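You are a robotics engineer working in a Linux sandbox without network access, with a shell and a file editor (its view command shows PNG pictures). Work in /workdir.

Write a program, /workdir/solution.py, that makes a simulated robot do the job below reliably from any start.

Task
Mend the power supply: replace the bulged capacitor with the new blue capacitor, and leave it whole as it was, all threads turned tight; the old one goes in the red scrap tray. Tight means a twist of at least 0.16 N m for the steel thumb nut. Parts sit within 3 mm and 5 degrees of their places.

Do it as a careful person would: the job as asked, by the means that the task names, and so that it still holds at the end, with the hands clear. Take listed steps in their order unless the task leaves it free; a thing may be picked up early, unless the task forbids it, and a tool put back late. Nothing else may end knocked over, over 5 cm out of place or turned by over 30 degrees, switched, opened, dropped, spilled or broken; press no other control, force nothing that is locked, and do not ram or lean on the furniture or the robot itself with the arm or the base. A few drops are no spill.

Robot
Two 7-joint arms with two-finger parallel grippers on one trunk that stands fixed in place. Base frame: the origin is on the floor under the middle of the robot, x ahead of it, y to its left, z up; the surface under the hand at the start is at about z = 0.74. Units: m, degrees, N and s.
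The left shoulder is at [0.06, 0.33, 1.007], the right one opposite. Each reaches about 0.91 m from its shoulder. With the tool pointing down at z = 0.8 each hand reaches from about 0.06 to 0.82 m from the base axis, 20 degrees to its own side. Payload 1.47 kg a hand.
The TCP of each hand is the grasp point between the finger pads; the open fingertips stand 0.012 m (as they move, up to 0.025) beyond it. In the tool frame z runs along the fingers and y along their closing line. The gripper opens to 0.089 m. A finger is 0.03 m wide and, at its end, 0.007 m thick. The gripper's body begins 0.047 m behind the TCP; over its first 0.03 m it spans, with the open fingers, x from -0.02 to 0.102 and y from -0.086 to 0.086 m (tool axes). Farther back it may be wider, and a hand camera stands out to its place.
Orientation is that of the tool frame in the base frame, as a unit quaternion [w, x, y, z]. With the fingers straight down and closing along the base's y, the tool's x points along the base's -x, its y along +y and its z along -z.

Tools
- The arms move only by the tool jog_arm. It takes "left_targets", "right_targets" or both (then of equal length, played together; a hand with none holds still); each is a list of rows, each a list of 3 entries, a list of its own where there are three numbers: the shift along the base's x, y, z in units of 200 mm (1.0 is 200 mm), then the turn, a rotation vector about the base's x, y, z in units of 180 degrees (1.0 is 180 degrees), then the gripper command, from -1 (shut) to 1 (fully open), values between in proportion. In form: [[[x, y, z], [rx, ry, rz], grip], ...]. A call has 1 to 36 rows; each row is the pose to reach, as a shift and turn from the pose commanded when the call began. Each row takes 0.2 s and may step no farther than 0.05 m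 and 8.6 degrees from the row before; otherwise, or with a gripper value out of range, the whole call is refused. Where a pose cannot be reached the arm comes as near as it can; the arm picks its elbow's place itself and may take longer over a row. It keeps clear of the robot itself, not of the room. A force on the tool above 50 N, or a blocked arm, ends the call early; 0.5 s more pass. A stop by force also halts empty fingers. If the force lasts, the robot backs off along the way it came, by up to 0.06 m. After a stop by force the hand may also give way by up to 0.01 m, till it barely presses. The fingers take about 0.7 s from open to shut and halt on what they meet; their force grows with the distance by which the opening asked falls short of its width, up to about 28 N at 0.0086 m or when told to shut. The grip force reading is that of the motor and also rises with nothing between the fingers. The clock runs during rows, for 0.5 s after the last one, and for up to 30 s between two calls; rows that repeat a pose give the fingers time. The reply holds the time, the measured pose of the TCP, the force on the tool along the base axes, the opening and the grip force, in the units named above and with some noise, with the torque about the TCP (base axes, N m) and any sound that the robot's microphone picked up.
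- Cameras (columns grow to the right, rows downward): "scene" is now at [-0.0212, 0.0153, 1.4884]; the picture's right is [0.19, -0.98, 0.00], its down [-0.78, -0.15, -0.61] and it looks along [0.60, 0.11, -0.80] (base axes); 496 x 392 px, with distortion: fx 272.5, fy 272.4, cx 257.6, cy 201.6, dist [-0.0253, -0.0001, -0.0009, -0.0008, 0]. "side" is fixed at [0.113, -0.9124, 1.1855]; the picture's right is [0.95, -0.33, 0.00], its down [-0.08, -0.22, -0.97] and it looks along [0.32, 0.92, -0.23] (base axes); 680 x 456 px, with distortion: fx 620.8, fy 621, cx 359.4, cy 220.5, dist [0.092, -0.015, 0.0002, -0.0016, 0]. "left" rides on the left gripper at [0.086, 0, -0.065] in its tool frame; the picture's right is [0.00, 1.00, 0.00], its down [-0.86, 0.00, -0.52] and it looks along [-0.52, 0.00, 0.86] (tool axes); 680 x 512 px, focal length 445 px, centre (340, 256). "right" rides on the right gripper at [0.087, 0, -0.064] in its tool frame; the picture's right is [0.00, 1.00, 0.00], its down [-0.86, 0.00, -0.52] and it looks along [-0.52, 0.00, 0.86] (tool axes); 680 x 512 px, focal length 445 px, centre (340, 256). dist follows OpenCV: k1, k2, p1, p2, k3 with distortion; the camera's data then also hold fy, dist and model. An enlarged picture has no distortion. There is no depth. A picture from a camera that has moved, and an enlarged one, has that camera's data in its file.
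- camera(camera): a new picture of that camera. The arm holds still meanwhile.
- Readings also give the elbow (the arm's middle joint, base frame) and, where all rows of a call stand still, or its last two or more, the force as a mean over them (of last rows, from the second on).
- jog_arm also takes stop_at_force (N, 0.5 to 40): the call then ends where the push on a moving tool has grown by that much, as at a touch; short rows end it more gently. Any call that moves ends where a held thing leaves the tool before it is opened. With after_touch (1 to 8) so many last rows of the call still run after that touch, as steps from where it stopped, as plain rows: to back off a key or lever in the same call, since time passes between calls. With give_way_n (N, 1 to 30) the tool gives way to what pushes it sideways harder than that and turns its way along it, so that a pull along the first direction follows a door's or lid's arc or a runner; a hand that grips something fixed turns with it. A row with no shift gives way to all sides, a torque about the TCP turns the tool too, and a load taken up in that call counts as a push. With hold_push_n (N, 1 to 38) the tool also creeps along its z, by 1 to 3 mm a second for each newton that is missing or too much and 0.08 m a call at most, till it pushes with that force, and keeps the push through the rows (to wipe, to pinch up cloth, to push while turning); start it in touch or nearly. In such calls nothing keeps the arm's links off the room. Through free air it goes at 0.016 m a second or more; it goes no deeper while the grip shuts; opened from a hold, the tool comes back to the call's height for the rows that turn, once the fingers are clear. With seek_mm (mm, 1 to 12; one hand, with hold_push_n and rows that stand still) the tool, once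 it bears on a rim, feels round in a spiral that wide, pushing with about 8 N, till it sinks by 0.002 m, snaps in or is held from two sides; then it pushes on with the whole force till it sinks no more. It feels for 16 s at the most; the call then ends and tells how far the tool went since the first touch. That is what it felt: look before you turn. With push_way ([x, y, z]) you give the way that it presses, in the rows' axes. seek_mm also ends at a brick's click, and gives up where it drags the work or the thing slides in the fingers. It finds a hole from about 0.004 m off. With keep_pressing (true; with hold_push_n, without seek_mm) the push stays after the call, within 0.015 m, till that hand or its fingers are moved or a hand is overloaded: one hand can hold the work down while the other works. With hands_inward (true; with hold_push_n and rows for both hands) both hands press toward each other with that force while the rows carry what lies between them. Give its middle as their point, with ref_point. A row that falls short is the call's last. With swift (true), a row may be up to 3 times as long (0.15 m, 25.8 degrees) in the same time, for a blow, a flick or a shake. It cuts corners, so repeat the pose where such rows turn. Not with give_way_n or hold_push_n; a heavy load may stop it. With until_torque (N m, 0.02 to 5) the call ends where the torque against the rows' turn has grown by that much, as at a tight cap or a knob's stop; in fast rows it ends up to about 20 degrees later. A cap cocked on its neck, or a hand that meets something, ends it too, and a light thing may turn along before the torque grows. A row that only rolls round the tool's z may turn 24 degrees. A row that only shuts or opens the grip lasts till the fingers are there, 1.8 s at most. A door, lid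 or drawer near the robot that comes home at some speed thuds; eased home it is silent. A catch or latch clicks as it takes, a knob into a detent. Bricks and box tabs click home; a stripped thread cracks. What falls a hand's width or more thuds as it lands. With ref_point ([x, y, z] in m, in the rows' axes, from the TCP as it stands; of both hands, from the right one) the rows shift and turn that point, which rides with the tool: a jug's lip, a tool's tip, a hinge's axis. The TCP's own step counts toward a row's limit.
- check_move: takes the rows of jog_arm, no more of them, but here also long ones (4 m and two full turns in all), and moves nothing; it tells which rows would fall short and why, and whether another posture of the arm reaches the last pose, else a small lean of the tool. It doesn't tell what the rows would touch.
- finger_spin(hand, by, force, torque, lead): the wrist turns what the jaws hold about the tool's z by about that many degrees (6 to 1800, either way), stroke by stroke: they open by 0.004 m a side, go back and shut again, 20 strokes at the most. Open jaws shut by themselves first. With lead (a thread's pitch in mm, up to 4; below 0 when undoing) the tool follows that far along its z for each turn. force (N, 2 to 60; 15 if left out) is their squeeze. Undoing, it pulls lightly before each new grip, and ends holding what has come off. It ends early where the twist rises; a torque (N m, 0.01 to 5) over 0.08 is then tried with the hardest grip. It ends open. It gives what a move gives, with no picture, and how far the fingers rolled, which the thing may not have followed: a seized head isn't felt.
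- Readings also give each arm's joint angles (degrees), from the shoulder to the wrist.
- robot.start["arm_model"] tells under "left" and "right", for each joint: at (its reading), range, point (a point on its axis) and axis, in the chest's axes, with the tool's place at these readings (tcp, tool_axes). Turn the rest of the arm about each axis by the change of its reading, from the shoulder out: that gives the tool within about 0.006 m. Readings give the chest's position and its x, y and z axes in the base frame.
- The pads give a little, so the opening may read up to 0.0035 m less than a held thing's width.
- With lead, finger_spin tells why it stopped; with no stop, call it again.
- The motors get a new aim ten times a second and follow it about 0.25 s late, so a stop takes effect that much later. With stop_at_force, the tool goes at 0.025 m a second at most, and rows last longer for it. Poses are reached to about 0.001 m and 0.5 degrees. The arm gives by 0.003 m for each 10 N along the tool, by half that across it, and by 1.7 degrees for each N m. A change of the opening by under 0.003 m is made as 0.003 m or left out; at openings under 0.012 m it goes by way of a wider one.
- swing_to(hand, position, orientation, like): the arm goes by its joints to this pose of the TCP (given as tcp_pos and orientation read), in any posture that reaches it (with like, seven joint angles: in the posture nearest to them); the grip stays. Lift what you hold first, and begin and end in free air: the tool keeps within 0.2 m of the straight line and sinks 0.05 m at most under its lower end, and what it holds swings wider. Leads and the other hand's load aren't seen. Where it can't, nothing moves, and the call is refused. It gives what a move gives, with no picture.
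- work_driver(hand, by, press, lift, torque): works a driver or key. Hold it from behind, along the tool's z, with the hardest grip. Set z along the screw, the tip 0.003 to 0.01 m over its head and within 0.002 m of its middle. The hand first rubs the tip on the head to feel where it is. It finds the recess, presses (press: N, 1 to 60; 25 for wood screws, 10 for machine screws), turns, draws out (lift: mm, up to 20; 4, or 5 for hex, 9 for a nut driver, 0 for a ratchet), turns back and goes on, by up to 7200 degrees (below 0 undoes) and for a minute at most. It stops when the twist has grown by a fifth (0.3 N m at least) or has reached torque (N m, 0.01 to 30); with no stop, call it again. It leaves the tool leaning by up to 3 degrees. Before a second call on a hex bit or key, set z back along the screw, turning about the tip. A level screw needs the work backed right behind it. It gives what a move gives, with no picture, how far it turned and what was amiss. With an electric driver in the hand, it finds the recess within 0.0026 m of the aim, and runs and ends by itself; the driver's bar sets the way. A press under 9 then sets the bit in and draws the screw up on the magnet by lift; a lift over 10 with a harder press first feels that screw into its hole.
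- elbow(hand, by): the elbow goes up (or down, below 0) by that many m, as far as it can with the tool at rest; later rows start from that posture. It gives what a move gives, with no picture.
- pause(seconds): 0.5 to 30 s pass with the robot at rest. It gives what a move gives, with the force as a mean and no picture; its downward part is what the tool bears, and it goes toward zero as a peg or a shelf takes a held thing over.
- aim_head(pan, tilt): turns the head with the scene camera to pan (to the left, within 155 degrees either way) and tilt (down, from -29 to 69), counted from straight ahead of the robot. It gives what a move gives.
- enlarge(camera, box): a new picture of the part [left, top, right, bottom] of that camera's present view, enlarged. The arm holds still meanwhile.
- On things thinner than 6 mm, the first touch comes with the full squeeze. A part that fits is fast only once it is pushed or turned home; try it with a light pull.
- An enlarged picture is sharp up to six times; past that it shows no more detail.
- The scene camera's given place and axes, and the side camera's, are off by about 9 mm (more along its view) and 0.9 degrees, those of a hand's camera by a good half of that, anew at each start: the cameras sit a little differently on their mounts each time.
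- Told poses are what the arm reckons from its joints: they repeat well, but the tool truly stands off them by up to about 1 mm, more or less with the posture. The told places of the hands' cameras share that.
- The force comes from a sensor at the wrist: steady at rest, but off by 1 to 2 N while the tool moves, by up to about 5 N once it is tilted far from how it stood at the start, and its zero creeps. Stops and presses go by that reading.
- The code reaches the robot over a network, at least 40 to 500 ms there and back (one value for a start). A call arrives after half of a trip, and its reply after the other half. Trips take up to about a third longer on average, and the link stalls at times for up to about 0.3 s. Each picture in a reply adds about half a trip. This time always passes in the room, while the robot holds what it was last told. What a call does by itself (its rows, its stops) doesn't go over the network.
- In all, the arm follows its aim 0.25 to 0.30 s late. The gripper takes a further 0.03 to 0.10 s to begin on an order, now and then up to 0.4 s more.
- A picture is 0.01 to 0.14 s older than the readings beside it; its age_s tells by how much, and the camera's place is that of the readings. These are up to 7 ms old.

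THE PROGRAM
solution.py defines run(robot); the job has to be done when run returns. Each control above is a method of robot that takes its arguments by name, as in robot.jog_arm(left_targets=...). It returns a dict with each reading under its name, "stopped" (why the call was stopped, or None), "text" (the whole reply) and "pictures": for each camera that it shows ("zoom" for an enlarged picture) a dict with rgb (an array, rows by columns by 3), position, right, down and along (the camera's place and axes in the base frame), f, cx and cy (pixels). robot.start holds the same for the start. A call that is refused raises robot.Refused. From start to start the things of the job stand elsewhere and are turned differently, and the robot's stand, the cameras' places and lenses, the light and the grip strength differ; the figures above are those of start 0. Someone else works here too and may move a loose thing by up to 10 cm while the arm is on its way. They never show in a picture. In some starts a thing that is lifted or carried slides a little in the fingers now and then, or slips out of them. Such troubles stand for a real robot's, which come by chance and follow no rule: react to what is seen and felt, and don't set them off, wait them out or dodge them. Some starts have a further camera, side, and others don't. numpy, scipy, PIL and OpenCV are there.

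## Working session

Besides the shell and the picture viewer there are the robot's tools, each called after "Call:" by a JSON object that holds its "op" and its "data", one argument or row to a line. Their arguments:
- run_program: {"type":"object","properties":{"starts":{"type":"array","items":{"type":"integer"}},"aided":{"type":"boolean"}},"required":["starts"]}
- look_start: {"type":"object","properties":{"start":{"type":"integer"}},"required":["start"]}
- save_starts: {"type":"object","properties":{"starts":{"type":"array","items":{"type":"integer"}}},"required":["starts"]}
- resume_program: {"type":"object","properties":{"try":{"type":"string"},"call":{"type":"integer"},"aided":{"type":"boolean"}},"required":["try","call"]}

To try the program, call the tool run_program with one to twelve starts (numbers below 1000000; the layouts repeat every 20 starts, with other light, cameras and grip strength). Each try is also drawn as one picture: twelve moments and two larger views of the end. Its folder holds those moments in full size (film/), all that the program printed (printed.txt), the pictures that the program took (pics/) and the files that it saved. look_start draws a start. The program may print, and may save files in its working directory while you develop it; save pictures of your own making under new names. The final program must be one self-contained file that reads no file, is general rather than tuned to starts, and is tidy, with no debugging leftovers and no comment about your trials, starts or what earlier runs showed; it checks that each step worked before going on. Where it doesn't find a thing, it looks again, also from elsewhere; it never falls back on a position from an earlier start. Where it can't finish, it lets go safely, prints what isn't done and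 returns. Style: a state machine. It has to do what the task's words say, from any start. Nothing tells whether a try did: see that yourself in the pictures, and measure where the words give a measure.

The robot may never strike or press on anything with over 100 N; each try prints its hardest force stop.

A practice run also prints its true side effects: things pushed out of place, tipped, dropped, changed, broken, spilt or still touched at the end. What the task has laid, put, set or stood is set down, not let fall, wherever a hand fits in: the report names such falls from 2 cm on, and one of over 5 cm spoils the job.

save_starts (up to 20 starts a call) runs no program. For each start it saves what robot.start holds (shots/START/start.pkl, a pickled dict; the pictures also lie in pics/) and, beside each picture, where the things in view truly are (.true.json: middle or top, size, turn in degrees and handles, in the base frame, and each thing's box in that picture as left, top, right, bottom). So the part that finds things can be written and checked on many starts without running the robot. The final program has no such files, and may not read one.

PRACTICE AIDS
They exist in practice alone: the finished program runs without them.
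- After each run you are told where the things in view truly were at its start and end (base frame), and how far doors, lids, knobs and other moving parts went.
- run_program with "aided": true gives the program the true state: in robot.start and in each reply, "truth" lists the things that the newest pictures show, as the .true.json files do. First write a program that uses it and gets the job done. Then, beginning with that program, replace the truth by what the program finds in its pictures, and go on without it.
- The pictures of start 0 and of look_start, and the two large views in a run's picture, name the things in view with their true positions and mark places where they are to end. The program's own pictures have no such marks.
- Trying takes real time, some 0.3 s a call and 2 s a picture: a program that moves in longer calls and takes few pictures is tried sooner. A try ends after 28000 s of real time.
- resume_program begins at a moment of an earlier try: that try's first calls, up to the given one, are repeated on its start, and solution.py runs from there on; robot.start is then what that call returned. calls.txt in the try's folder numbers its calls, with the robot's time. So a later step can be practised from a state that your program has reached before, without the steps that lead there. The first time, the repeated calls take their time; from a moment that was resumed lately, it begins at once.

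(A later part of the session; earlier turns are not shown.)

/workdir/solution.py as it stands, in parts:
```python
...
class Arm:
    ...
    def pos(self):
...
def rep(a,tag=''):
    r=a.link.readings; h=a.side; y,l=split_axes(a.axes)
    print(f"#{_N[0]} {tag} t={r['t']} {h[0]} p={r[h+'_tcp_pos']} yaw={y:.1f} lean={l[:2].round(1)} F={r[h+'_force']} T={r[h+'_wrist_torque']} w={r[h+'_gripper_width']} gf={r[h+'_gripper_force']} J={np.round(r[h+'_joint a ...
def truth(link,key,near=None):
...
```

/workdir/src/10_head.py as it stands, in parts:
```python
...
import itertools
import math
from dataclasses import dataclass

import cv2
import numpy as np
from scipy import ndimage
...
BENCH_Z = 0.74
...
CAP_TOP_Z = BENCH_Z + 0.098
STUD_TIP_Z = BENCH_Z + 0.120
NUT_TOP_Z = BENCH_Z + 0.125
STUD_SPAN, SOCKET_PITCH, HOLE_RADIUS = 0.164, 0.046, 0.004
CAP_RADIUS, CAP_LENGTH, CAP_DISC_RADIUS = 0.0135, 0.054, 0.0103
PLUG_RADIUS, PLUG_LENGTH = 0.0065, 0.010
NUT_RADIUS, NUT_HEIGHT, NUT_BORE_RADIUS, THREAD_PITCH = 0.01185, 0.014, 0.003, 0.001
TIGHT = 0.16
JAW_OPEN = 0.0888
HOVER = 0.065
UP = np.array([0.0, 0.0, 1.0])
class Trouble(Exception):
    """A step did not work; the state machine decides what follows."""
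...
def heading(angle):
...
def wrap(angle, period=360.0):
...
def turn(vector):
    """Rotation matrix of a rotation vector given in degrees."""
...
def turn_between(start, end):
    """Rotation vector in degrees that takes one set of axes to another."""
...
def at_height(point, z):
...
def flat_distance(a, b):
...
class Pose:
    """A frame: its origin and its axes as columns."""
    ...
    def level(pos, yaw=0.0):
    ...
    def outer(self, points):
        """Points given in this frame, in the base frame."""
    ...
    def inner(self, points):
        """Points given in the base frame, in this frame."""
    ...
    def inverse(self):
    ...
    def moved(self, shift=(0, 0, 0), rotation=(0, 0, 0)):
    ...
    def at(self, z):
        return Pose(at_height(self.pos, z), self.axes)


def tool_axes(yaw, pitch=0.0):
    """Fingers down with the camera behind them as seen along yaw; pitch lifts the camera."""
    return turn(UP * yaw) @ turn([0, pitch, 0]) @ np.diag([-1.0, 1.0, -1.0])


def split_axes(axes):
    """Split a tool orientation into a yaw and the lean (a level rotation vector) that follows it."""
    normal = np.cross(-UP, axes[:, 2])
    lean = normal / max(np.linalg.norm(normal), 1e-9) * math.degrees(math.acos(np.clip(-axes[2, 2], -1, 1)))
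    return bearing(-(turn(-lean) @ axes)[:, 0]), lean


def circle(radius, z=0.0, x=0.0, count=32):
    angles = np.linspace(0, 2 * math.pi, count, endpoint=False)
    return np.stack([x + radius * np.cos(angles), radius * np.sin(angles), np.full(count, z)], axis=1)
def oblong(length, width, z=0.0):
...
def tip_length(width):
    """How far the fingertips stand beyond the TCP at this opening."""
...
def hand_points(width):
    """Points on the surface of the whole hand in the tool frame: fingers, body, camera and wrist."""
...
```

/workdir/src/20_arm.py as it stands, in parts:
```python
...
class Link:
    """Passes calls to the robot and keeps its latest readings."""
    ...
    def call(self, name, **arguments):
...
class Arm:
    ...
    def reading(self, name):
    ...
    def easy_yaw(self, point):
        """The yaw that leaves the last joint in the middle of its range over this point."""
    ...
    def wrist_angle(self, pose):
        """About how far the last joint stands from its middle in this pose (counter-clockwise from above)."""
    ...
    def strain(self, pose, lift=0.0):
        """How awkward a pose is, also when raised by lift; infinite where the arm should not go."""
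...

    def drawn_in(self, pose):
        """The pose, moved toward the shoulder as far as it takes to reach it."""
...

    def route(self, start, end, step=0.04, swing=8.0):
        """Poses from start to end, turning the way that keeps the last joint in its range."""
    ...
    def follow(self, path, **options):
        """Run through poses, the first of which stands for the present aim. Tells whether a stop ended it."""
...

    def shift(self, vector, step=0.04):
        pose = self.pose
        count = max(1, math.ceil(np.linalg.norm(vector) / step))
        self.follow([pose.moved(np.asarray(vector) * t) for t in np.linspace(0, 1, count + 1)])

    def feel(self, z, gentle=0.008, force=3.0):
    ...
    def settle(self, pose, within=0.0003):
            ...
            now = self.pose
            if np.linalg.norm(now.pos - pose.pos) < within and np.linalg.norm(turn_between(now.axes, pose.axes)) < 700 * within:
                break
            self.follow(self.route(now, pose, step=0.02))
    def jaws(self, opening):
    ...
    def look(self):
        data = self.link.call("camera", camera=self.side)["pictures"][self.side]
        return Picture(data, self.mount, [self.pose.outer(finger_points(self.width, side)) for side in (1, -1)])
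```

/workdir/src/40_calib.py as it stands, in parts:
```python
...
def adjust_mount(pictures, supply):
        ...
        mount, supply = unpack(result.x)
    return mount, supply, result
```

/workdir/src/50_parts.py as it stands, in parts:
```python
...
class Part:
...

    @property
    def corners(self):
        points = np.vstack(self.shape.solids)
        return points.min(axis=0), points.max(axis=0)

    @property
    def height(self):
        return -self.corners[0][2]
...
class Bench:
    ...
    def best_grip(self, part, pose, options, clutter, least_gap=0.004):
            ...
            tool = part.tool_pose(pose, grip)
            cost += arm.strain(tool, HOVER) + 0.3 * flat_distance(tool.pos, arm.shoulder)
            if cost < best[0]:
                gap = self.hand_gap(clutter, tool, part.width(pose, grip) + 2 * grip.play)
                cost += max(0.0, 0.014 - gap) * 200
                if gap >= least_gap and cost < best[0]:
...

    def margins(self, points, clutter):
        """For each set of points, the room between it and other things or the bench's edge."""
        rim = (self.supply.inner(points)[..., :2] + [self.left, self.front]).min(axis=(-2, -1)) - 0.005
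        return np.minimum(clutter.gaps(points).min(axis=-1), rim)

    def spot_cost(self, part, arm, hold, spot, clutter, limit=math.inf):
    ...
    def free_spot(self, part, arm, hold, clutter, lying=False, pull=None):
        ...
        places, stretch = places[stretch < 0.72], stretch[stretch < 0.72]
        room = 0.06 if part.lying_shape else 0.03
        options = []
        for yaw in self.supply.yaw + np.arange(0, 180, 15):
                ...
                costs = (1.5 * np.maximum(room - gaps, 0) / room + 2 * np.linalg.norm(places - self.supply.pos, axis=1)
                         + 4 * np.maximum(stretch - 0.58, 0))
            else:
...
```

View /workdir/dev/v.png

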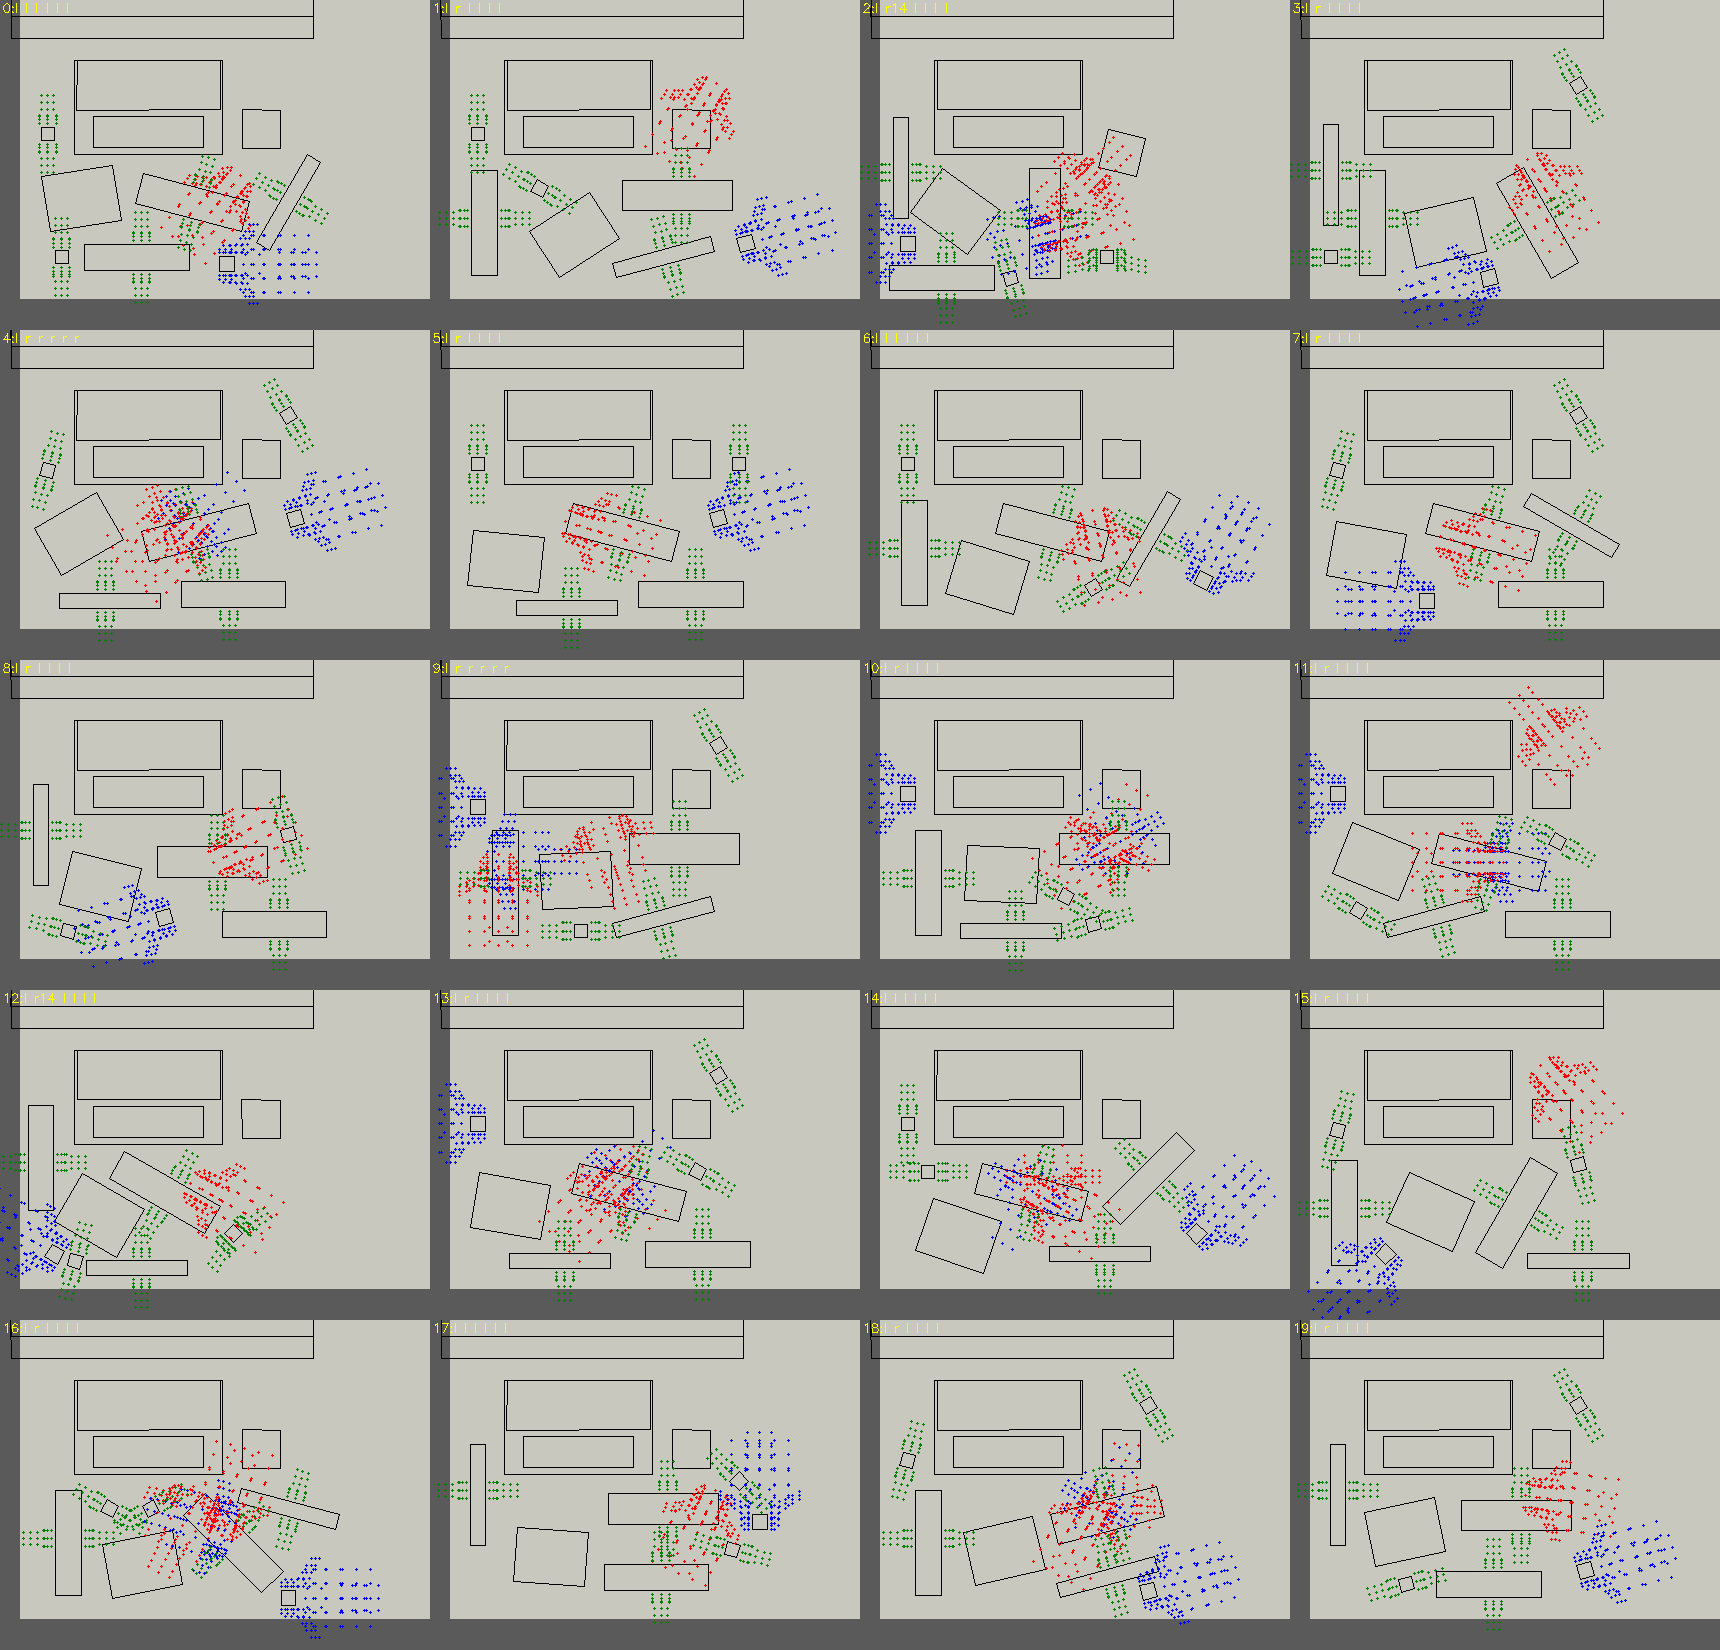

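```bash
cd /workdir && python3 - <<'EOF'
s=open('/workdir/src/50_parts.py').read()
s=s.replace('''    def margins(self, points, clutter):
        """For each set of points, the room between it and other things or the bench's edge."""
        rim = (self.supply.inner(points)[..., :2] + [self.left, self.front]).min(axis=(-2, -1)) - 0.005
        return np.minimum(clutter.gaps(points).min(axis=-1), rim)
''','''    def inland(self, points):
        """How far inside the bench's edges the points lie."""
        return (self.supply.inner(points)[..., :2] + [self.left, self.front]).min(axis=-1)

    def margins(self, points, clutter):
        """For each set of points, the room between it and other things or the bench's edge."""
        return np.minimum(clutter.gaps(points), self.inland(points) - 0.005).min(axis=-1)
''')
s=s.replace('''        room = 0.06 if part.lying_shape else 0.03
''','''        room = 0.05 if part.lying_shape else 0.03
        roll_off = np.maximum(0.12 - self.inland(places), 0) * (5 if part in self.plates else 25)
''').replace('''                         + 4 * np.maximum(stretch - 0.58, 0))''','''                         + 4 * np.maximum(stretch - 0.58, 0) + roll_off)''')
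s=s.replace('''            cost += arm.strain(tool, HOVER) + 0.3 * flat_distance(tool.pos, arm.shoulder)
            if cost < best[0]:
''','''            cost += arm.strain(tool, HOVER) + 0.3 * flat_distance(tool.pos, arm.shoulder)
            if cost < best[0]:
                cost += arm.way_to(tool)
''')
open('/workdir/src/50_parts.py','w').write(s)
s=open('/workdir/src/20_arm.py').read()
s=s.replace('''    def drawn_in(self, pose):''','''    def way_to(self, pose):
        """A small cost for the way from the present pose."""
        now = self.pose
        return 0.5 * flat_distance(now.pos, pose.pos) + min(abs(self.wrist_angle(pose) - self.wrist_angle(now)), 40) / 150

    def drawn_in(self, pose):''')
s=s.replace('''    def shift(self, vector, step=0.04):
        pose = self.pose
        count = max(1, math.ceil(np.linalg.norm(vector) / step))
        self.follow([pose.moved(np.asarray(vector) * t) for t in np.linspace(0, 1, count + 1)])
''','''    def rise(self, height, step=0.02):
        pose = self.pose
        self.follow(line(pose, pose.pos + UP * height, step))
''')
s=s.replace('''    @property
    def loaded(self):''','''    @property
    def support(self):
        """The upward force on the tool."""
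        return float(self.reading("force")[2])

    @property
    def loaded(self):''')
s=s.replace('''            if np.linalg.norm(now.pos - pose.pos) < within and np.linalg.norm(turn_between(now.axes, pose.axes)) < 700 * within:
''','''            if now.near(pose, within, 700 * within):
''')
open('/workdir/src/20_arm.py','w').write(s)
s=open('/workdir/src/10_head.py').read()
s=s.replace('''        return Pose(at_height(self.pos, z), self.axes)
''','''        return Pose(at_height(self.pos, z), self.axes)

    def near(self, other, distance, angle):
        return np.linalg.norm(self.pos - other.pos) < distance and np.linalg.norm(turn_between(self.axes, other.axes)) < angle


def line(start, end, step):
    """Poses from a pose straight to a point."""
    count = max(1, math.ceil(np.linalg.norm(end - start.pos) / step))
    return [start.moved((end - start.pos) * t) for t in np.linspace(0, 1, count + 1)]


def screw(start, centre, angle, swing, lead=THREAD_PITCH):
    """Poses that turn a pose about the vertical through centre, rising as on a right-hand thread."""
    angles = np.linspace(0, angle, math.ceil(abs(angle) / swing) + 1)
    return [Pose(centre + turn(UP * a) @ (start.pos - centre) + UP * lead * a / 360, turn(UP * a) @ start.axes) for a in angles]
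''')
s=s.replace("import math\nfrom dataclasses import dataclass\n","import math\nfrom collections import Counter\nfrom dataclasses import dataclass\nfrom enum import Enum, auto\n")
open('/workdir/src/10_head.py','w').write(s)
s=open('/workdir/src/40_calib.py').read()
s=s.replace("return mount, supply, result","return mount, supply")
open('/workdir/src/40_calib.py','w').write(s)
EOF
cat > src/60_job.py <<'EOF'


# ---------------------------------------------------------------- the job

class State(Enum):
    SURVEY = auto()
    CALIBRATE = auto()
    PLAN = auto()
    SEARCH = auto()
    FETCH = auto()
    PARK = auto()
    UNDO_NUT = auto()
    LIFT_OFF = auto()
    PULL_OLD = auto()
    SCRAP_OLD = auto()
    PLUG_IN = auto()
    PUT_ON = auto()
    START_NUT = auto()
    TIGHTEN = auto()
    INSPECT = auto()
    RECOVER = auto()
    GIVE_UP = auto()
    DONE = auto()


class Repair:
    """The state machine. Each state is a method of the same name that returns the next state or raises Trouble."""
    MOST_TROUBLES, MOST_VISITS = 5, 14

    def __init__(self, robot):
        self.link = Link(robot)
        self.arms = [Arm(self.link, side) for side in ("left", "right")]
        self.bench = Bench(self.arms)
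        self.arm = self.arms[0]
        self.part = self.grip = self.hold = self.scene = None
        self.scrapped = False
        self.troubles, self.visits = Counter(), Counter()

    def run(self, state=State.SURVEY):
        while state is not State.DONE:
            step = state, self.part
            self.visits[step] += 1
            if self.visits[step] > self.MOST_VISITS and state not in (State.PLAN, State.GIVE_UP):
                state = State.GIVE_UP
            try:
                state = getattr(self, state.name.lower())()
            except Trouble as trouble:
                print(f"{state.name.lower()}: {trouble}")
                self.troubles[step] += 1
                state = State.RECOVER if self.troubles[step] < self.MOST_TROUBLES else State.GIVE_UP

    # ---- moving about

    def use(self, arm):
        """Hand the work to an arm; the other one goes out of the way."""
        if arm is not self.arm:
            self.travel(self.arm.rest_pose)
            self.arm = arm

    def travel(self, goal, opening=None):
        """Go to a pose in free air, no higher than it takes to clear everything with the hand and its load."""
        arm, start = self.arm, self.arm.pose
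        arm.opening = arm.opening if opening is None else opening
        points, clutter = hand_points(max(arm.opening, arm.width)), self.bench.clutter(self.hold and self.part)
        if self.hold:
            points = np.vstack([points, self.hold.inner(self.part.points)])
        widest, ends = -math.inf, None
        for z in np.arange(min(start.pos[2], goal.pos[2]), BENCH_Z + 0.37, 0.012):
            corners = [pose if z <= pose.pos[2] else arm.drawn_in(pose.at(z)) for pose in (start, goal)]
            gap = clutter.gap(np.array([pose.outer(points) for pose in arm.route(*corners, step=0.015, swing=6)]))
            if gap > widest + 0.002:
                widest, ends = gap, corners
            if gap > 0.013:
                break
        swift = {} if self.hold else {"swift": True}
        path = arm.route(*ends, swing=16 if swift else 8)
        if ends[0] is not start:
            path = line(start, ends[0].pos, 0.03) + path
        if ends[1] is not goal:
            path += line(ends[1], goal.pos, 0.025)
        arm.follow(path, **swift)
        if not arm.pose.near(goal, 0.008, 5):
            raise Trouble(f"the {arm.side} arm fell short of its goal")

    def look_at(self, point, height, arm=None, ahead=0.02):
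        """Take a hand camera's picture of a point from above."""
        clutter, views = self.bench.clutter(), []
        for viewer, wrist in itertools.product([arm] if arm else self.arms, range(-135, 136, 15)):
            yaw = viewer.easy_yaw(point) + wrist
            wanted = Pose(at_height(point, height) + ahead * heading(yaw), tool_axes(yaw))
            pose = viewer.drawn_in(wanted)
            cost = (min(viewer.strain(pose), 9) / 3 + viewer.way_to(pose) + 20 * flat_distance(pose.pos, wanted.pos)
                    + 300 * max(0.0, 0.015 - clutter.gap(pose.outer(hand_points(JAW_OPEN)))))
            views.append((cost, viewer, pose))
        _, viewer, pose = min(views, key=lambda view: view[0])
        self.use(viewer)
        self.travel(pose, JAW_OPEN)
        return viewer.look()

    # ---- seeing

    def sight(self, picture, part, around, radius, swing=180, floor=BENCH_Z):
        """The pose of a loose part that rests within radius of a pose, or None."""
        others, sightings = self.bench.clutter(part, self.bench.tray), []
        for lying, shape in enumerate([part.shape, part.lying_shape] if part.lying_shape else [part.shape]):
            guess = part.resting(around.pos, around.yaw, lying, floor)
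            pose = picture.scan(shape, guess, radius + CAP_LENGTH * lying, 180 if lying else swing,
                                lambda places: others.gaps(places - UP * 0.002) > -0.008)
            sighting = picture.fit(shape, picture.scan(shape, pose, 0.02, 8) if radius > 0.03 else pose)
            if picture.confirms(shape, sighting):
                sightings.append(sighting)
        return max(sightings, key=lambda sighting: sighting.support).pose if sightings else None

    def locate(self, picture, part, radius=0.13):
        """Look for a loose part where it was, then around there. Tells whether it was found."""
        pose = self.sight(picture, part, part.pose, 0.02, 12) or self.sight(picture, part, part.pose, radius)
        if pose and part is self.bench.new and not is_lying(pose):
            pose = stripe_pose(picture, pose, True)
        part.pose = pose or part.pose
        return pose is not None

    def measure_hold(self):
        """See how the part sits in the fingers."""
        part, picture = self.part, self.arm.look()
        expected = self.arm.pose @ self.hold.inverse()
        sighting = picture.fit(part.shape, picture.scan(part.shape, expected, 0.012, 3))
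        if sighting.support < 0.6:
            raise Trouble(f"the {part.name} does not sit well in the fingers")
        pose = stripe_pose(picture, sighting.pose, False) if part is self.bench.new else sighting.pose
        self.hold = pose.inverse() @ self.arm.pose

    # ---- taking and leaving

    def close_on(self, pose, grip, by_touch=False):
        """Lower the open jaws round the part from above its pose, and shut them."""
        arm, tool, width = self.arm, self.part.tool_pose(pose, grip), self.part.width(pose, grip)
        arm.settle(tool.at(arm.pose.pos[2]), 0.0006)
        growth = (tip_length(width) - tip_length(arm.opening)) * -tool.axes[2, 2] + 0.0005
        met = arm.feel(tool.pos[2] - (growth + 0.004) * by_touch)
        if met != by_touch or arm.pose.pos[2] > tool.pos[2] + 0.002:
            raise Trouble(f"the fingers did not get down round the {self.part.name}")
        if by_touch:
            arm.rise(growth)
        arm.squeeze(width)
        self.take_over(pose, grip)

    def take_over(self, pose, grip):
        """Note that the jaws hold the part, which they have centred."""
        tool = self.arm.pose
        self.grip, self.hold = grip, pose.moved(-tool.axes[:, 1] * tool.inner(pose.pos)[1] * (not is_lying(pose))).inverse() @ tool
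        self.arm.load_width = self.part.width(pose, grip)
        self.part.fitted, self.part.spot = False, self.part.spot if self.part.fitted else None

    def let_go(self):
        """Open the jaws gently and draw the hand back along its fingers."""
        arm = self.arm
        width, self.hold = arm.width, None
        arm.jaws(width + 0.0055)
        arm.jaws(min(width + 0.014, JAW_OPEN))
        pose = arm.pose
        back = line(pose, pose.outer([0, 0, -0.032]), 0.011)
        arm.follow(back + line(back[-1], back[-1].pos + UP * 0.02, 0.02)[1:])

    def set_down(self, spot):
        """Carry the part to a pose and leave it there once it touches."""
        arm, tool = self.arm, spot @ self.hold
        self.travel(tool.moved(UP * 0.025))
        if not arm.feel(tool.pos[2] - 0.006, gentle=0.012) or arm.pose.pos[2] > tool.pos[2] + 0.006:
            raise Trouble(f"the {self.part.name} did not come to rest where it should")
        self.part.pose = spot
        self.let_go()

    def tug(self, lead_in=()):
        """Pull lightly at what the jaws hold, after the poses of lead_in, and tell whether it is fast."""
        arm, slack = self.arm, self.arm.support
        path = list(lead_in) or [arm.pose]
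        arm.follow(path + [path[-1].moved(UP * 0.0018)] * 3)
        return slack - arm.support > 1.8

    def unload(self, free):
        """Rise until the tool bears no more than it did in free air."""
        for _ in range(5):
            if self.arm.support - free < 1:
                break
            self.arm.rise(0.0003 * (self.arm.support - free))

    # ---- states: getting to know the bench

    def survey(self):
        for self.arm in self.arms:
            self.arm.opening = JAW_OPEN
            self.arm.follow(self.arm.route(self.arm.pose, self.arm.rest_pose, swing=16), swift=True)
        bench, cover = self.bench, self.bench.plates[0]
        for pan in (None, 0, 35, -35):
            if pan is not None:
                self.link.call("aim_head", pan=pan, tilt=50)
            self.scene = Picture(self.link.call("camera", camera="scene")["pictures"]["scene"])
            pose = self.scene.scan(COVER, cover.home.moved([0.5, 0, 0]), 0.4, 180)
            sighting = self.scene.fit(COVER, self.scene.scan(COVER, pose, 0.03, 15), (2, 1.5))
            if self.scene.confirms(COVER, sighting):
                break
        else:
            raise Trouble("the supply does not show")
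        facing_away = sighting.pose.axes[:, 1] @ sighting.pose.pos < 0
        bench.supply = Pose.level(at_height(sighting.pose.pos, 0.0), sighting.pose.yaw + 180 * facing_away)
        bench.front = bench_edge(self.scene, bench.supply, -bench.supply.axes[:, 1], (-0.1, 0.4))
        bench.left = bench_edge(self.scene, bench.supply, -bench.supply.axes[:, 0], (-0.15, 0.2))
        middle = bench.supply @ Pose.level([0.05, -0.08, BENCH_Z])
        pixels = self.scene.project(middle.outer(oblong(0.5, 0.44))).clip(0, np.array(self.scene.rgb.shape[1::-1]) - 1)
        box = [int(value) for value in (*pixels.min(axis=0), *pixels.max(axis=0))]
        close = Picture(self.link.call("enlarge", camera="scene", box=box)["pictures"]["zoom"])
        for part in (bench.tray, bench.block, bench.new):
            part.pose = self.sight(close, part, middle, 0.3) or self.sight(self.scene, part, middle, 0.45)
        return State.CALIBRATE

    def calibrate(self):
        bench = self.bench
        for arm in self.arms[::-1]:
            if arm.supply:
                continue
            self.use(arm)
            near, far = sorted(stud_places(bench.supply, NUT_TOP_Z), key=lambda place: flat_distance(place, arm.shoulder))
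            along = min((bench.supply.yaw, bench.supply.yaw + 180), key=lambda yaw: abs(wrap(yaw - arm.easy_yaw(near))))
            self.travel(arm.drawn_in(Pose((near + far) / 2 + UP * 0.115 - 0.025 * heading(along), tool_axes(along))), JAW_OPEN)
            pictures = [arm.look()]
            cover = pictures[0].fit(COVER, pictures[0].scan(COVER, bench.supply @ bench.plates[0].home, 0.06, 8), free_height=True)
            if not pictures[0].confirms(COVER, cover):
                raise Trouble(f"the cover does not show to the {arm.side} hand")
            rough = cover.pose.at(0.0)
            near = min(stud_places(rough, NUT_TOP_Z), key=lambda place: flat_distance(place, near))
            order = 1 if arm.wrist_angle(arm.pose) < 0 else -1
            for wrist, offset in ((-120, (0, 0, 0.035)), (-60, (0.06, 0.025, 0.04)), (0, (0, 0, 0.035)),
                                  (60, (0.06, -0.025, 0.04)), (120, (0, 0, 0.035))):
                axes = tool_axes(arm.easy_yaw(near) + order * wrist)
                self.travel(arm.drawn_in(Pose(near - axes @ offset, axes)))
                pictures.append(arm.look())
            arm.mount, arm.supply = adjust_mount(pictures, rough)
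            for part in (bench.tray, bench.block, bench.new):
                part.pose = part.pose and arm.supply @ bench.supply.inverse() @ part.pose
            bench.supply = arm.supply
        for part in (*bench.nuts, *bench.plates, bench.new):
            bench.assign(part)
        if bench.tray.pose is None:
            self.part = bench.tray
            self.search()
        bench.book_spots()
        return State.PLAN

    def plan(self):
        """Choose the next part and what to do with it."""
        bench = self.bench
        if bench.supply is None:
            return State.SURVEY
        if bench.new.arm is None:
            return State.CALIBRATE
        if not bench.new.fitted:
            steps = [(bench.new, bench.new.pose is None or is_lying(bench.new.pose), State.FETCH),
                     *((nut, nut.fitted, State.UNDO_NUT) for nut in bench.nuts),
                     *((plate, plate.fitted, State.LIFT_OFF) for plate in bench.plates),
                     (bench.old, bench.old.fitted, State.PULL_OLD),
                     (bench.old, not self.scrapped, State.FETCH),
                     (bench.new, True, State.FETCH)]
        else:
            steps = [*((plate, not plate.fitted, State.FETCH) for plate in bench.plates[::-1]),
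                     *(step for nut in bench.nuts[::-1]
                       for step in ((nut, not nut.fitted, State.FETCH), (nut, nut.twist < TIGHT, State.TIGHTEN))),
                     (bench.old, not self.scrapped, State.FETCH),
                     (None, True, State.INSPECT)]
        self.part, _, state = next(step for step in steps if step[1])
        return state

    def search(self):
        """Look for a loose part from above, in widening circles."""
        part, bench = self.part, self.bench
        last = part.pose or bench.supply @ Pose.level([0.05, -0.12, BENCH_Z])
        rings = [last.pos + radius * heading(angle) for radius, step in ((0.17, 60), (0.34, 40)) for angle in range(0, 360, step)]
        for index, place in enumerate([last.pos, *rings]):
            if index and (bench.inland(place) < -0.02 or bench.supply.inner(place)[1] > 0.18 or place[0] < 0.25):
                continue
            picture = self.look_at(place, BENCH_Z + 0.22, ahead=0.0)
            pose = self.sight(picture, part, Pose.level(place, last.yaw), 0.17)
            if pose:
                part.pose = pose
                return State.PLAN
        raise Trouble(f"the {part.name} is nowhere to be seen")

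    # ---- states: handling loose parts

    def fetch(self):
        """Take a part from the bench, with the grip for its next step if there is room and reach for that."""
        part, bench = self.part, self.bench
        if part.pose is None:
            return State.SEARCH
        for looks in range(5):
            clutter = bench.clutter(part)
            useful = bench.best_grip(part, part.pose, bench.useful_grips(part, part.pose), clutter)
            choice = useful or bench.best_grip(part, part.pose, bench.any_grips(part, part.pose), clutter, -0.004)
            if choice is None:
                self.locate(self.look_at(part.pose.pos, BENCH_Z + 0.18), part)
                raise Trouble(f"no hand can get at the {part.name}")
            arm, grip = choice
            hover = part.tool_pose(part.pose, grip).moved(UP * HOVER)
            opening = part.width(part.pose, grip) + 2 * grip.play
            if looks and arm is self.arm and arm.pose.near(hover, 0.015, 12) and opening == arm.opening:
                break
            self.use(arm)
            self.travel(hover, opening)
            picture = arm.look()
            if not self.locate(picture, part):
                return State.SEARCH
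            for other in (bench.tray, bench.block):
                if other.pose and flat_distance(other.pose.pos, part.pose.pos) < 0.13:
                    other.pose = self.sight(picture, other, other.pose, 0.015, 6) or other.pose
        else:
            raise Trouble(f"the {part.name} does not keep its place")
        self.close_on(part.pose, grip, by_touch=is_lying(part.pose) or part.height < 0.01)
        arm.rise(0.03, 0.01)
        if part is bench.old:
            return State.SCRAP_OLD
        if not useful or is_lying(part.pose) or not (part is bench.new or bench.new.fitted):
            return State.PARK
        return State.PLUG_IN if part is bench.new else State.START_NUT if part.shape is NUT else State.PUT_ON

    def park(self):
        """Set the held part down on the bench; a capacitor held aslant is stood on its plug."""
        part = self.part
        lying = is_lying(self.arm.pose @ self.hold.inverse()) and self.grip.pitch < 45
        spot = self.bench.parking_spot(part, self.arm, self.hold, lying)
        if spot is None:
            raise Trouble(f"there is no room for the {part.name}")
        part.spot = None
        self.set_down(spot)
        return State.PLAN

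    # ---- states: taking the supply apart

    def find_nut(self):
        """Hover over the nut on its stud and tell where its top is."""
        nut, arm = self.part, self.part.arm
        self.use(arm)
        home = self.bench.home(nut)
        self.travel(self.nut_tool(home.pos, 0).moved(UP * 0.03), 2 * NUT_RADIUS + 0.012)
        picture = arm.look()
        sighting = picture.fit(NUT, picture.scan(NUT, home, 0.012, 0), free_height=True)
        if not picture.confirms(NUT, sighting) or flat_distance(sighting.pose.pos, home.pos) > 0.003:
            raise Trouble(f"the {nut.name} does not show on its stud")
        if sighting.pose.pos[2] < NUT_TOP_Z + 0.0015:
            return picture.fit(NUT, home).pose.pos
        return at_height(home.pos, sighting.pose.pos[2])

    def nut_tool(self, top, end):
        """The tool's pose on a nut at one end of a stroke (1: counter-clockwise, -1: clockwise) or in its middle."""
        nut = self.part
        return nut.tool_pose(Pose.level(top, nut.arm.easy_yaw(top) + end * self.bench.sweep(nut)), Grip(0, nut.pitch))

    def wind_to(self, top, end):
        """Open the jaws round the nut and go to an end of the stroke."""
        arm, goal = self.arm, self.nut_tool(top, end)
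        arm.opening, arm.load_width, pose = 2 * NUT_RADIUS + 0.012, None, arm.pose
        angle = arm.wrist_angle(goal) - arm.wrist_angle(pose)
        angle += wrap(split_axes(goal.axes)[0] - split_axes(pose.axes)[0] - angle)
        arm.follow([pose] + screw(pose, top, angle, 20, lead=0), swift=True)
        if arm.pose.pos[2] > goal.pos[2] + 0.005:
            arm.settle(goal.at(arm.pose.pos[2]), 0.001)
            if arm.feel(goal.pos[2]):
                raise Trouble(f"the fingers did not get down round the {self.part.name}")
        arm.settle(goal, 0.0007)

    def stroke(self, top, way):
        """The poses of a whole stroke with shut jaws (way 1: undoing, -1: tightening)."""
        self.arm.opening, self.arm.load_width, pose = 0.0, 2 * NUT_RADIUS, self.arm.pose
        return [pose] + screw(pose, top, way * 2 * self.bench.sweep(self.part), 8.3 if self.part.pitch else 20)

    def undo_nut(self):
        nut, arm, top = self.part, self.part.arm, self.find_nut()
        lead = THREAD_PITCH * self.bench.sweep(nut) / 180
        nut.twist = 0.0
        for _ in range(math.ceil(12 * THREAD_PITCH / lead)):
            self.wind_to(top, -1)
            fast = self.tug(self.stroke(top, 1))
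            top = at_height(top, min(top[2] + lead, STUD_TIP_Z + NUT_HEIGHT - 0.002))
            if not fast and not arm.feel(arm.pose.pos[2] + 0.008, force=4):
                rise = arm.pose.pos[2] - self.nut_tool(top, 1).pos[2]
                self.take_over(Pose.level(top + UP * rise, split_axes(arm.pose.axes)[0]), Grip(0, nut.pitch))
                return State.PARK
        raise Trouble(f"the {nut.name} does not come off")

    def lift_off(self):
        plate, arm = self.part, self.part.arm
        self.use(arm)
        home, grip = self.bench.home(plate), self.bench.home_grip(plate)
        self.travel(plate.tool_pose(home, grip).moved(UP * 0.05), plate.width(home, grip) + 2 * grip.play)
        picture = arm.look()
        sighting = picture.fit(plate.shape, picture.scan(plate.shape, home, 0.008, 3))
        if not picture.confirms(plate.shape, sighting):
            raise Trouble(f"the {plate.name} does not show on the studs")
        self.close_on(sighting.pose, grip)
        arm.rise(STUD_TIP_Z + 0.008 - home.pos[2] + plate.height, 0.004 + plate.height / 15)
        return State.PARK

    def look_at_sockets(self, arm):
        self.use(arm)
        middle = arm.supply.at(CAP_TOP_Z)
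        along = min((middle.yaw, middle.yaw + 180), key=lambda yaw: abs(wrap(yaw - arm.easy_yaw(middle.pos))))
        self.travel(arm.drawn_in(Pose(middle.pos + UP * 0.075 + 0.005 * heading(along), tool_axes(along))), JAW_OPEN)
        return arm.look()

    def pull_old(self):
        bench, old = self.bench, self.bench.old
        picture = self.look_at_sockets(bench.plates[-1].arm)
        sockets = [Pose.level([index * SOCKET_PITCH, 0, CAP_TOP_Z], -90) for index in (-1, 0, 1)]
        rim = circle(CAP_RADIUS - 0.0015, -0.001)
        brownness = [picture.share(BROWN, self.arm.supply @ socket, rim) - picture.share(BLUE, self.arm.supply @ socket, rim)
                     for socket in sockets]
        if np.diff(sorted(brownness))[-1] < 0.3:
            raise Trouble("no capacitor stands out as the bulged one")
        old.home = bench.new.home = sockets[int(np.argmax(brownness))]
        for cap in (old, bench.new):
            bench.assign(cap)
        self.use(old.arm)
        home, grip = bench.home(old), bench.home_grip(old)
        self.travel(old.tool_pose(home, grip).moved(UP * 0.05), 2 * (CAP_RADIUS + grip.play))
        self.close_on(home, grip)
        self.arm.rise(0.025, 0.002)
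        return State.SCRAP_OLD

    def scrap_old(self):
        bench, arm, old, tray = self.bench, self.arm, self.bench.old, self.bench.tray
        lying = is_lying(arm.pose @ self.hold.inverse())
        for looks in range(4):
            spots = [old.resting(tray.pose.pos, yaw, lying, BENCH_Z + 0.004) for yaw in range(0, 360, 10)]
            spots = [spot.moved(at_height(spot.axes[:, 2], 0) * CAP_LENGTH / 2) for spot in spots]
            clutter = bench.clutter(old, tray)
            costs = [arm.strain(spot @ self.hold, HOVER) + arm.way_to(spot @ self.hold)
                     + 200 * max(0.0, 0.014 - bench.hand_gap(clutter, spot @ self.hold, arm.width + 0.014)) for spot in spots]
            if min(costs) == math.inf:
                return State.PARK
            spot = spots[int(np.argmin(costs))]
            hover = (spot @ self.hold).moved(UP * 0.08)
            if looks and flat_distance(arm.pose.pos, hover.pos) < 0.02:
                break
            self.travel(arm.drawn_in(hover))
            if not self.locate(arm.look(), tray):
                raise Trouble("the scrap tray is not where it was")
        self.set_down(spot)
        self.scrapped = True
        return State.PLAN

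    # ---- states: putting it together

    def line_up(self, home, rise, gap):
        """Hover by rise over the part's place, see how it sits in the fingers, and line it up by gap over its place."""
        self.travel((home @ self.hold).moved(UP * rise))
        self.measure_hold()
        seat = home @ self.hold
        if rise - gap > 0.02:
            self.arm.settle(seat.moved(UP * rise), 0.0008)
            if self.arm.feel(seat.pos[2] + gap, gentle=0.002):
                raise Trouble(f"the {self.part.name} met something on its way in")
        self.arm.settle(seat.moved(UP * gap))
        return seat

    def plug_in(self):
        cap, arm = self.part, self.arm
        seat = self.line_up(self.bench.home(cap), 0.062, PLUG_LENGTH + 0.003)
        free = arm.support
        arm.feel(seat.pos[2], gentle=0.02)
        if arm.pose.pos[2] > seat.pos[2] + PLUG_LENGTH - 0.0015:
            arm.follow([arm.pose] * 4, hold_push_n=10, seek_mm=4, push_way=(-UP).tolist())
        for push in (20, 27, 34):
            arm.follow([arm.pose] * 11, hold_push_n=push, push_way=(-UP).tolist())
            self.unload(free)
            if arm.pose.pos[2] < seat.pos[2] + 0.002 and self.tug():
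                break
        else:
            raise Trouble("the new capacitor does not click home")
        cap.fitted = True
        self.let_go()
        picture = self.look_at_sockets(arm)
        home = self.bench.home(cap)
        sighting = picture.fit(NEW_CAP, picture.scan(NEW_CAP, home, 0.006, 0))
        print("cap", (sighting.pose.pos - home.pos) * 1000, sighting.support, wrap(stripe_pose(picture, sighting.pose, True).yaw - home.yaw))
        return State.PLAN

    def put_on(self):
        plate, arm = self.part, self.arm
        home = self.bench.home(plate)
        tips = STUD_TIP_Z - home.pos[2] + (0.003 if plate.shape is COVER else plate.height)
        seat = self.line_up(home, STUD_TIP_Z + 0.012 - home.pos[2] + plate.height, tips + 0.003)
        for miss in [np.zeros(3), *(0.0012 * heading(home.yaw + angle) for angle in (0, 180, 90, 270))]:
            arm.settle(seat.moved(miss + UP * (tips + 0.003)))
            arm.feel(seat.pos[2] - 0.004, gentle=0.04)
            if arm.pose.pos[2] < seat.pos[2] + 0.002:
                break
        else:
            raise Trouble(f"the {plate.name} does not go over the studs")
        plate.fitted = True
        self.let_go()
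        picture = arm.look()
        sighting = picture.fit(plate.shape, picture.scan(plate.shape, home, 0.008, 3), free_height=True)
        if not picture.confirms(plate.shape, sighting) or not sighting.pose.near(home, 0.003, 1.5):
            print(f"the {plate.name} does not lie flat")
            return State.LIFT_OFF
        return State.PLAN

    def start_nut(self):
        """Set the nut on its stud and turn it until the thread has caught."""
        nut, arm = self.part, self.arm
        top = at_height(self.bench.home(nut).pos, STUD_TIP_Z + NUT_HEIGHT)
        on_tip = Pose.level(top, arm.easy_yaw(top) + self.bench.sweep(nut) - self.grip.yaw)
        for _ in range(3):
            seat = self.line_up(on_tip, 0.014, 0.003)
            free = arm.support
            arm.feel(seat.pos[2] - 0.008, gentle=0.012)
            if arm.pose.pos[2] > seat.pos[2] - 0.001:
                arm.follow([arm.pose] * 4, hold_push_n=4, seek_mm=3, push_way=(-UP).tolist())
            arm.follow(self.stroke(top, -1), hold_push_n=3, push_way=(-UP).tolist())
            self.unload(free)
            if self.tug():
                nut.fitted, nut.pose = True, arm.pose @ self.hold.inverse()
                self.hold = None
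                return State.TIGHTEN
            arm.rise(0.012)
        raise Trouble(f"the thread of the {nut.name} does not catch")

    def tighten(self):
        nut, arm = self.part, self.part.arm
        top = nut.pose.pos if arm is self.arm and arm.loaded else self.find_nut()
        top = at_height(self.bench.home(nut).pos, top[2])
        lead = THREAD_PITCH * self.bench.sweep(nut) / 180
        firm_strokes = 0
        for _ in range(math.ceil(12 * THREAD_PITCH / lead)):
            self.wind_to(top, 1)
            slack, start = self.twist_about(top), arm.wrist_angle(arm.pose)
            if arm.follow(self.stroke(top, -1), until_torque=0.1):
                firm_strokes += 1
                for _ in range(25):
                    twist = self.twist_about(top) - slack
                    print(f"twist {twist:.3f} at {arm.wrist_angle(arm.pose) - start:.1f}")
                    nut.twist = max(nut.twist, twist)
                    if nut.twist > TIGHT + 0.1 or arm.wrist_angle(arm.pose) < -self.bench.sweep(nut) - 8:
                        break
                    arm.follow(screw(arm.pose, top, -3, 3))
            top = at_height(top, max(top[2] - lead, NUT_TOP_Z))
            if nut.twist > TIGHT + 0.03 or firm_strokes == 4:
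                break
        self.let_go()
        if nut.twist < TIGHT + 0.005:
            nut.twist = 0.0
            raise Trouble(f"the {nut.name} does not get tight")
        return State.PLAN

    def twist_about(self, axis):
        """The counter-clockwise torque on the tool about the vertical through a point."""
        arm = self.arm
        return float((arm.reading("wrist_torque") + np.cross(arm.pose.pos - axis, arm.reading("force")))[2])

    # ---- states: the end, and trouble

    def inspect(self):
        bench = self.bench
        picture = self.look_at(bench.tray.pose.pos, BENCH_Z + 0.18)
        self.locate(picture, bench.tray)
        print("old", self.sight(picture, bench.old, bench.tray.pose, 0.05, floor=BENCH_Z + 0.004))
        self.travel(self.arm.rest_pose, JAW_OPEN)
        print("The supply is mended: " + ", ".join(f"{nut.name} {nut.twist:.2f} N m" for nut in bench.nuts))
        return State.DONE

    def recover(self):
        """Get the hand free: a part that it still holds goes back on the bench."""
        arm, part = self.arm, self.part
        if self.hold and arm.loaded:
            arm.rise(0.02)
            return State.PARK
        if self.hold:
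            pose = arm.pose @ self.hold.inverse()
            part.pose = part.resting(pose.pos, pose.yaw)
            self.hold = None
            arm.jaws(JAW_OPEN / 2)
            return State.SEARCH
        arm.jaws(min(max(arm.opening, arm.width + 0.012), JAW_OPEN))
        if arm.pose.pos[2] < BENCH_Z + 0.18:
            arm.rise(0.04)
        return State.PLAN

    def give_up(self):
        bench = self.bench
        try:
            if self.hold and self.arm.loaded:
                self.arm.feel(BENCH_Z)
                self.let_go()
            self.hold = None
            self.arm.jaws(JAW_OPEN)
            if bench.supply:
                self.travel(self.arm.rest_pose)
        except Trouble as trouble:
            print(f"could not clear the hands: {trouble}")
        undone = [f"the {part.name} is not in its place" for part in (bench.new, *bench.plates, *bench.nuts) if not part.fitted]
        undone += [f"the {nut.name} is not known to be tight" for nut in bench.nuts if nut.twist < TIGHT]
        undone += [] if self.scrapped else ["the bulged capacitor is not in the scrap tray"]
        print("Not done: " + "; ".join(undone or ["the last check"]))
        return State.DONE


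def run(robot):
    Repair(robot).run()
EOF
python3 - <<'EOF'
s=open('/workdir/src/30_picture.py').read()
s+='''
    def confirms(self, shape, sighting):
        """Whether a sighting has the edges and the colour of the shape."""
        body = shape.solids[0]
        inside = (body + np.roll(body, 1, axis=0) + body.mean(axis=0)) / 3
        coloured = shape.colour is None or self.share(shape.colour, sighting.pose, inside) > 0.25
        return sighting.support > 0.6 and sighting.seen > 0.45 and coloured
'''
open('/workdir/src/30_picture.py','w').write(s)
EOF
cat > dev/debug.py <<'EOF'


# ================= dev only
import pickle, os, traceback, time as _time
np.set_printoptions(precision=4, suppress=True, linewidth=170)
_N=[0]; _P=[0]; _LOG=[]
def _dump(name,obj):
    if not os.environ.get('REPLAY'):
        with open(name,'ab') as f: pickle.dump(obj,f)
def log(*a):
    line=' '.join(str(x) for x in a)
    if os.environ.get('REPLAY'): _print(line)
    else:
        with open('log.txt','a') as f: f.write(line+'\n')
import builtins
_print=builtins.print
def print(*a):
    log('PRINT',*a)
    if not os.environ.get('REPLAY') and not str(a[0]).startswith('twist '): _print(_N[0],*a)
_call0=Link.call
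def _call(self,name,**kw):
    r=_call0(self,name,**kw); _N[0]+=1
    rec={k:v for k,v in r.items() if k!='pictures'}
    rec['pictures']={c:dict(p,rgb=None) for c,p in r.get('pictures',{}).items()}
    for p in r.get('pictures',{}).values(): p['n']=_N[0]
    _dump('rec.pkl',(name,kw,rec))
    if name=='jog_arm':
        h='left' if 'left_targets' in kw else 'right'; rows=kw[h+'_targets']; T=Pose(np.array(r[h+'_tcp_pos']),Rotation.from_quat(np.roll(r[h+'_orientation'],-1)).as_matrix()); y,l=split_axes(T.axes)
        log(f"  {_N[0]} t={r['t']:.1f} {h[0]} n={len(rows)} d={(np.array(rows[-1][0])*200).round(1)} r={np.linalg.norm(rows[-1][1])*180:.1f} {({k:v for k,v in kw.items() if 'targets' not in k and k!='push_way'}) or ''} p={T.pos} y={y:.1f} l={l[:2].round(1)} F={r[h+'_force']} Tz={r[h+'_wrist_torque'][2]} w={r[h+'_gripper_width']} g={r[h+'_gripper_force']} J7={r[h+'_joint angles'][6]:.0f} J4={r[h+'_joint angles'][3]:.0f}", ('STOP '+r['stopped'][:110]) if r.get('stopped') else '', *[l for l in r['text'].split('\n') if l.startswith('heard') or 'short' in l])
    else: log(f"  {_N[0]} {name} {kw}")
    return r
Link.call=_call
_NAMES={id(v):k for k,v in list(globals().items()) if isinstance(v,Shape)}
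_fit0=Picture.fit
def _fit(self,shape,pose,*a,**k):
    s=_fit0(self,shape,pose,*a,**k)
    _dump('fits.pkl',(self.data.get('n'),_NAMES[id(shape)],self.eye,self.axes,s.pose.pos,s.pose.axes,s.support,s.seen))
    log(f"     fit {_NAMES[id(shape)]} pic{self.data.get('n')} {s.pose.pos} yaw={s.pose.yaw:.2f} sup={s.support:.2f} seen={s.seen:.2f} ok={self.confirms(shape,s)}")
    return s
Picture.fit=_fit
def _wrap(name):
    f=getattr(Repair,name)
    def g(self,*a,**k):
        if name!='plan': log(f"== {name} {self.part.name if self.part else ''} (call {_N[0]}, t={self.link.readings['t']:.0f})")
        if name=='plan' and not os.environ.get('REPLAY'):
            os.makedirs('snap',exist_ok=True); robot,scene=self.link.robot,self.scene; rd=self.link.readings; self.link.robot=self.scene=self.link.readings=None
            try: pickle.dump(_freeze(self),open(f'snap/{_N[0]}.pkl','wb'))
            finally: self.link.robot,self.scene,self.link.readings=robot,scene,rd
        return f(self,*a,**k)
    setattr(Repair,name,g)
def _freeze(J):
    B=J.bench; P=lambda p:p and (p.pos,p.axes)
    return dict(arm=J.arms.index(J.arm),scrapped=J.scrapped,supply=P(B.supply),front=B.front,left=B.left,
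        arms=[(a.opening,a.mount,P(a.supply)) for a in J.arms],
        parts=[(P(p.home),P(p.pose),P(p.spot),p.fitted,p.arm and J.arms.index(p.arm),p.pitch,p.twist) for p in B.parts])
def _thaw(J,d):
    B=J.bench; P=lambda p:p and Pose(*p)
    J.arm=J.arms[d['arm']]; J.scrapped=d['scrapped']; B.supply=P(d['supply']); B.front=d['front']; B.left=d['left']
    for a,(o,m,s) in zip(J.arms,d['arms']): a.opening,a.mount,a.supply=o,m,P(s)
    for p,(h,po,sp,f,a,pi,tw) in zip(B.parts,d['parts']): p.home,p.pose,p.spot,p.fitted,p.arm,p.pitch,p.twist=P(h),P(po),P(sp),f,(None if a is None else J.arms[a]),pi,tw
for _s in State:
    if _s is not State.DONE: _wrap(_s.name.lower())
_RESUME=None
def run(robot):
    if 'arm_model' in robot.start: _dump('start.pkl',{k:v for k,v in robot.start.items() if k!='pictures'})
    try:
        if _RESUME:
            import base64
            d,model,n=pickle.loads(base64.b64decode(_RESUME)); robot.start.setdefault('arm_model',model); _N[0]=n
            J=Repair(robot); _thaw(J,d); J.run(State.PLAN)
        else: Repair(robot).run()
    except Exception:
        print(traceback.format_exc()[-900:])
EOF
cat > dev/build.sh <<'EOF'
#!/bin/bash
# build.sh [final | dev | resume RUN CALL]
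cd /workdir
cat src/[0-9]*.py > solution.py
[ "$1" = final ] && exit 0
cat dev/debug.py >> solution.py
[ -n "$EXTRA" ] && cat $EXTRA >> solution.py
if [ "$1" = resume ]; then python3 - "$2" "$3" >> solution.py <<'PY'
import sys,pickle,base64
d=pickle.load(open(f'/workdir/runs/{sys.argv[1]}/snap/{sys.argv[2]}.pkl','rb')); m=pickle.load(open('/workdir/shots/0/start.pkl','rb'))['arm_model']
print('_RESUME=%r'%base64.b64encode(pickle.dumps((d,m,int(sys.argv[2])))))
PY
fi
python3 -m py_compile solution.py
EOF
chmod +x dev/build.sh; dev/build.sh dev; python3 -m pyflakes solution.py 2>/dev/null | head; wc -l solution.py
```

```text
1566 solution.py
```

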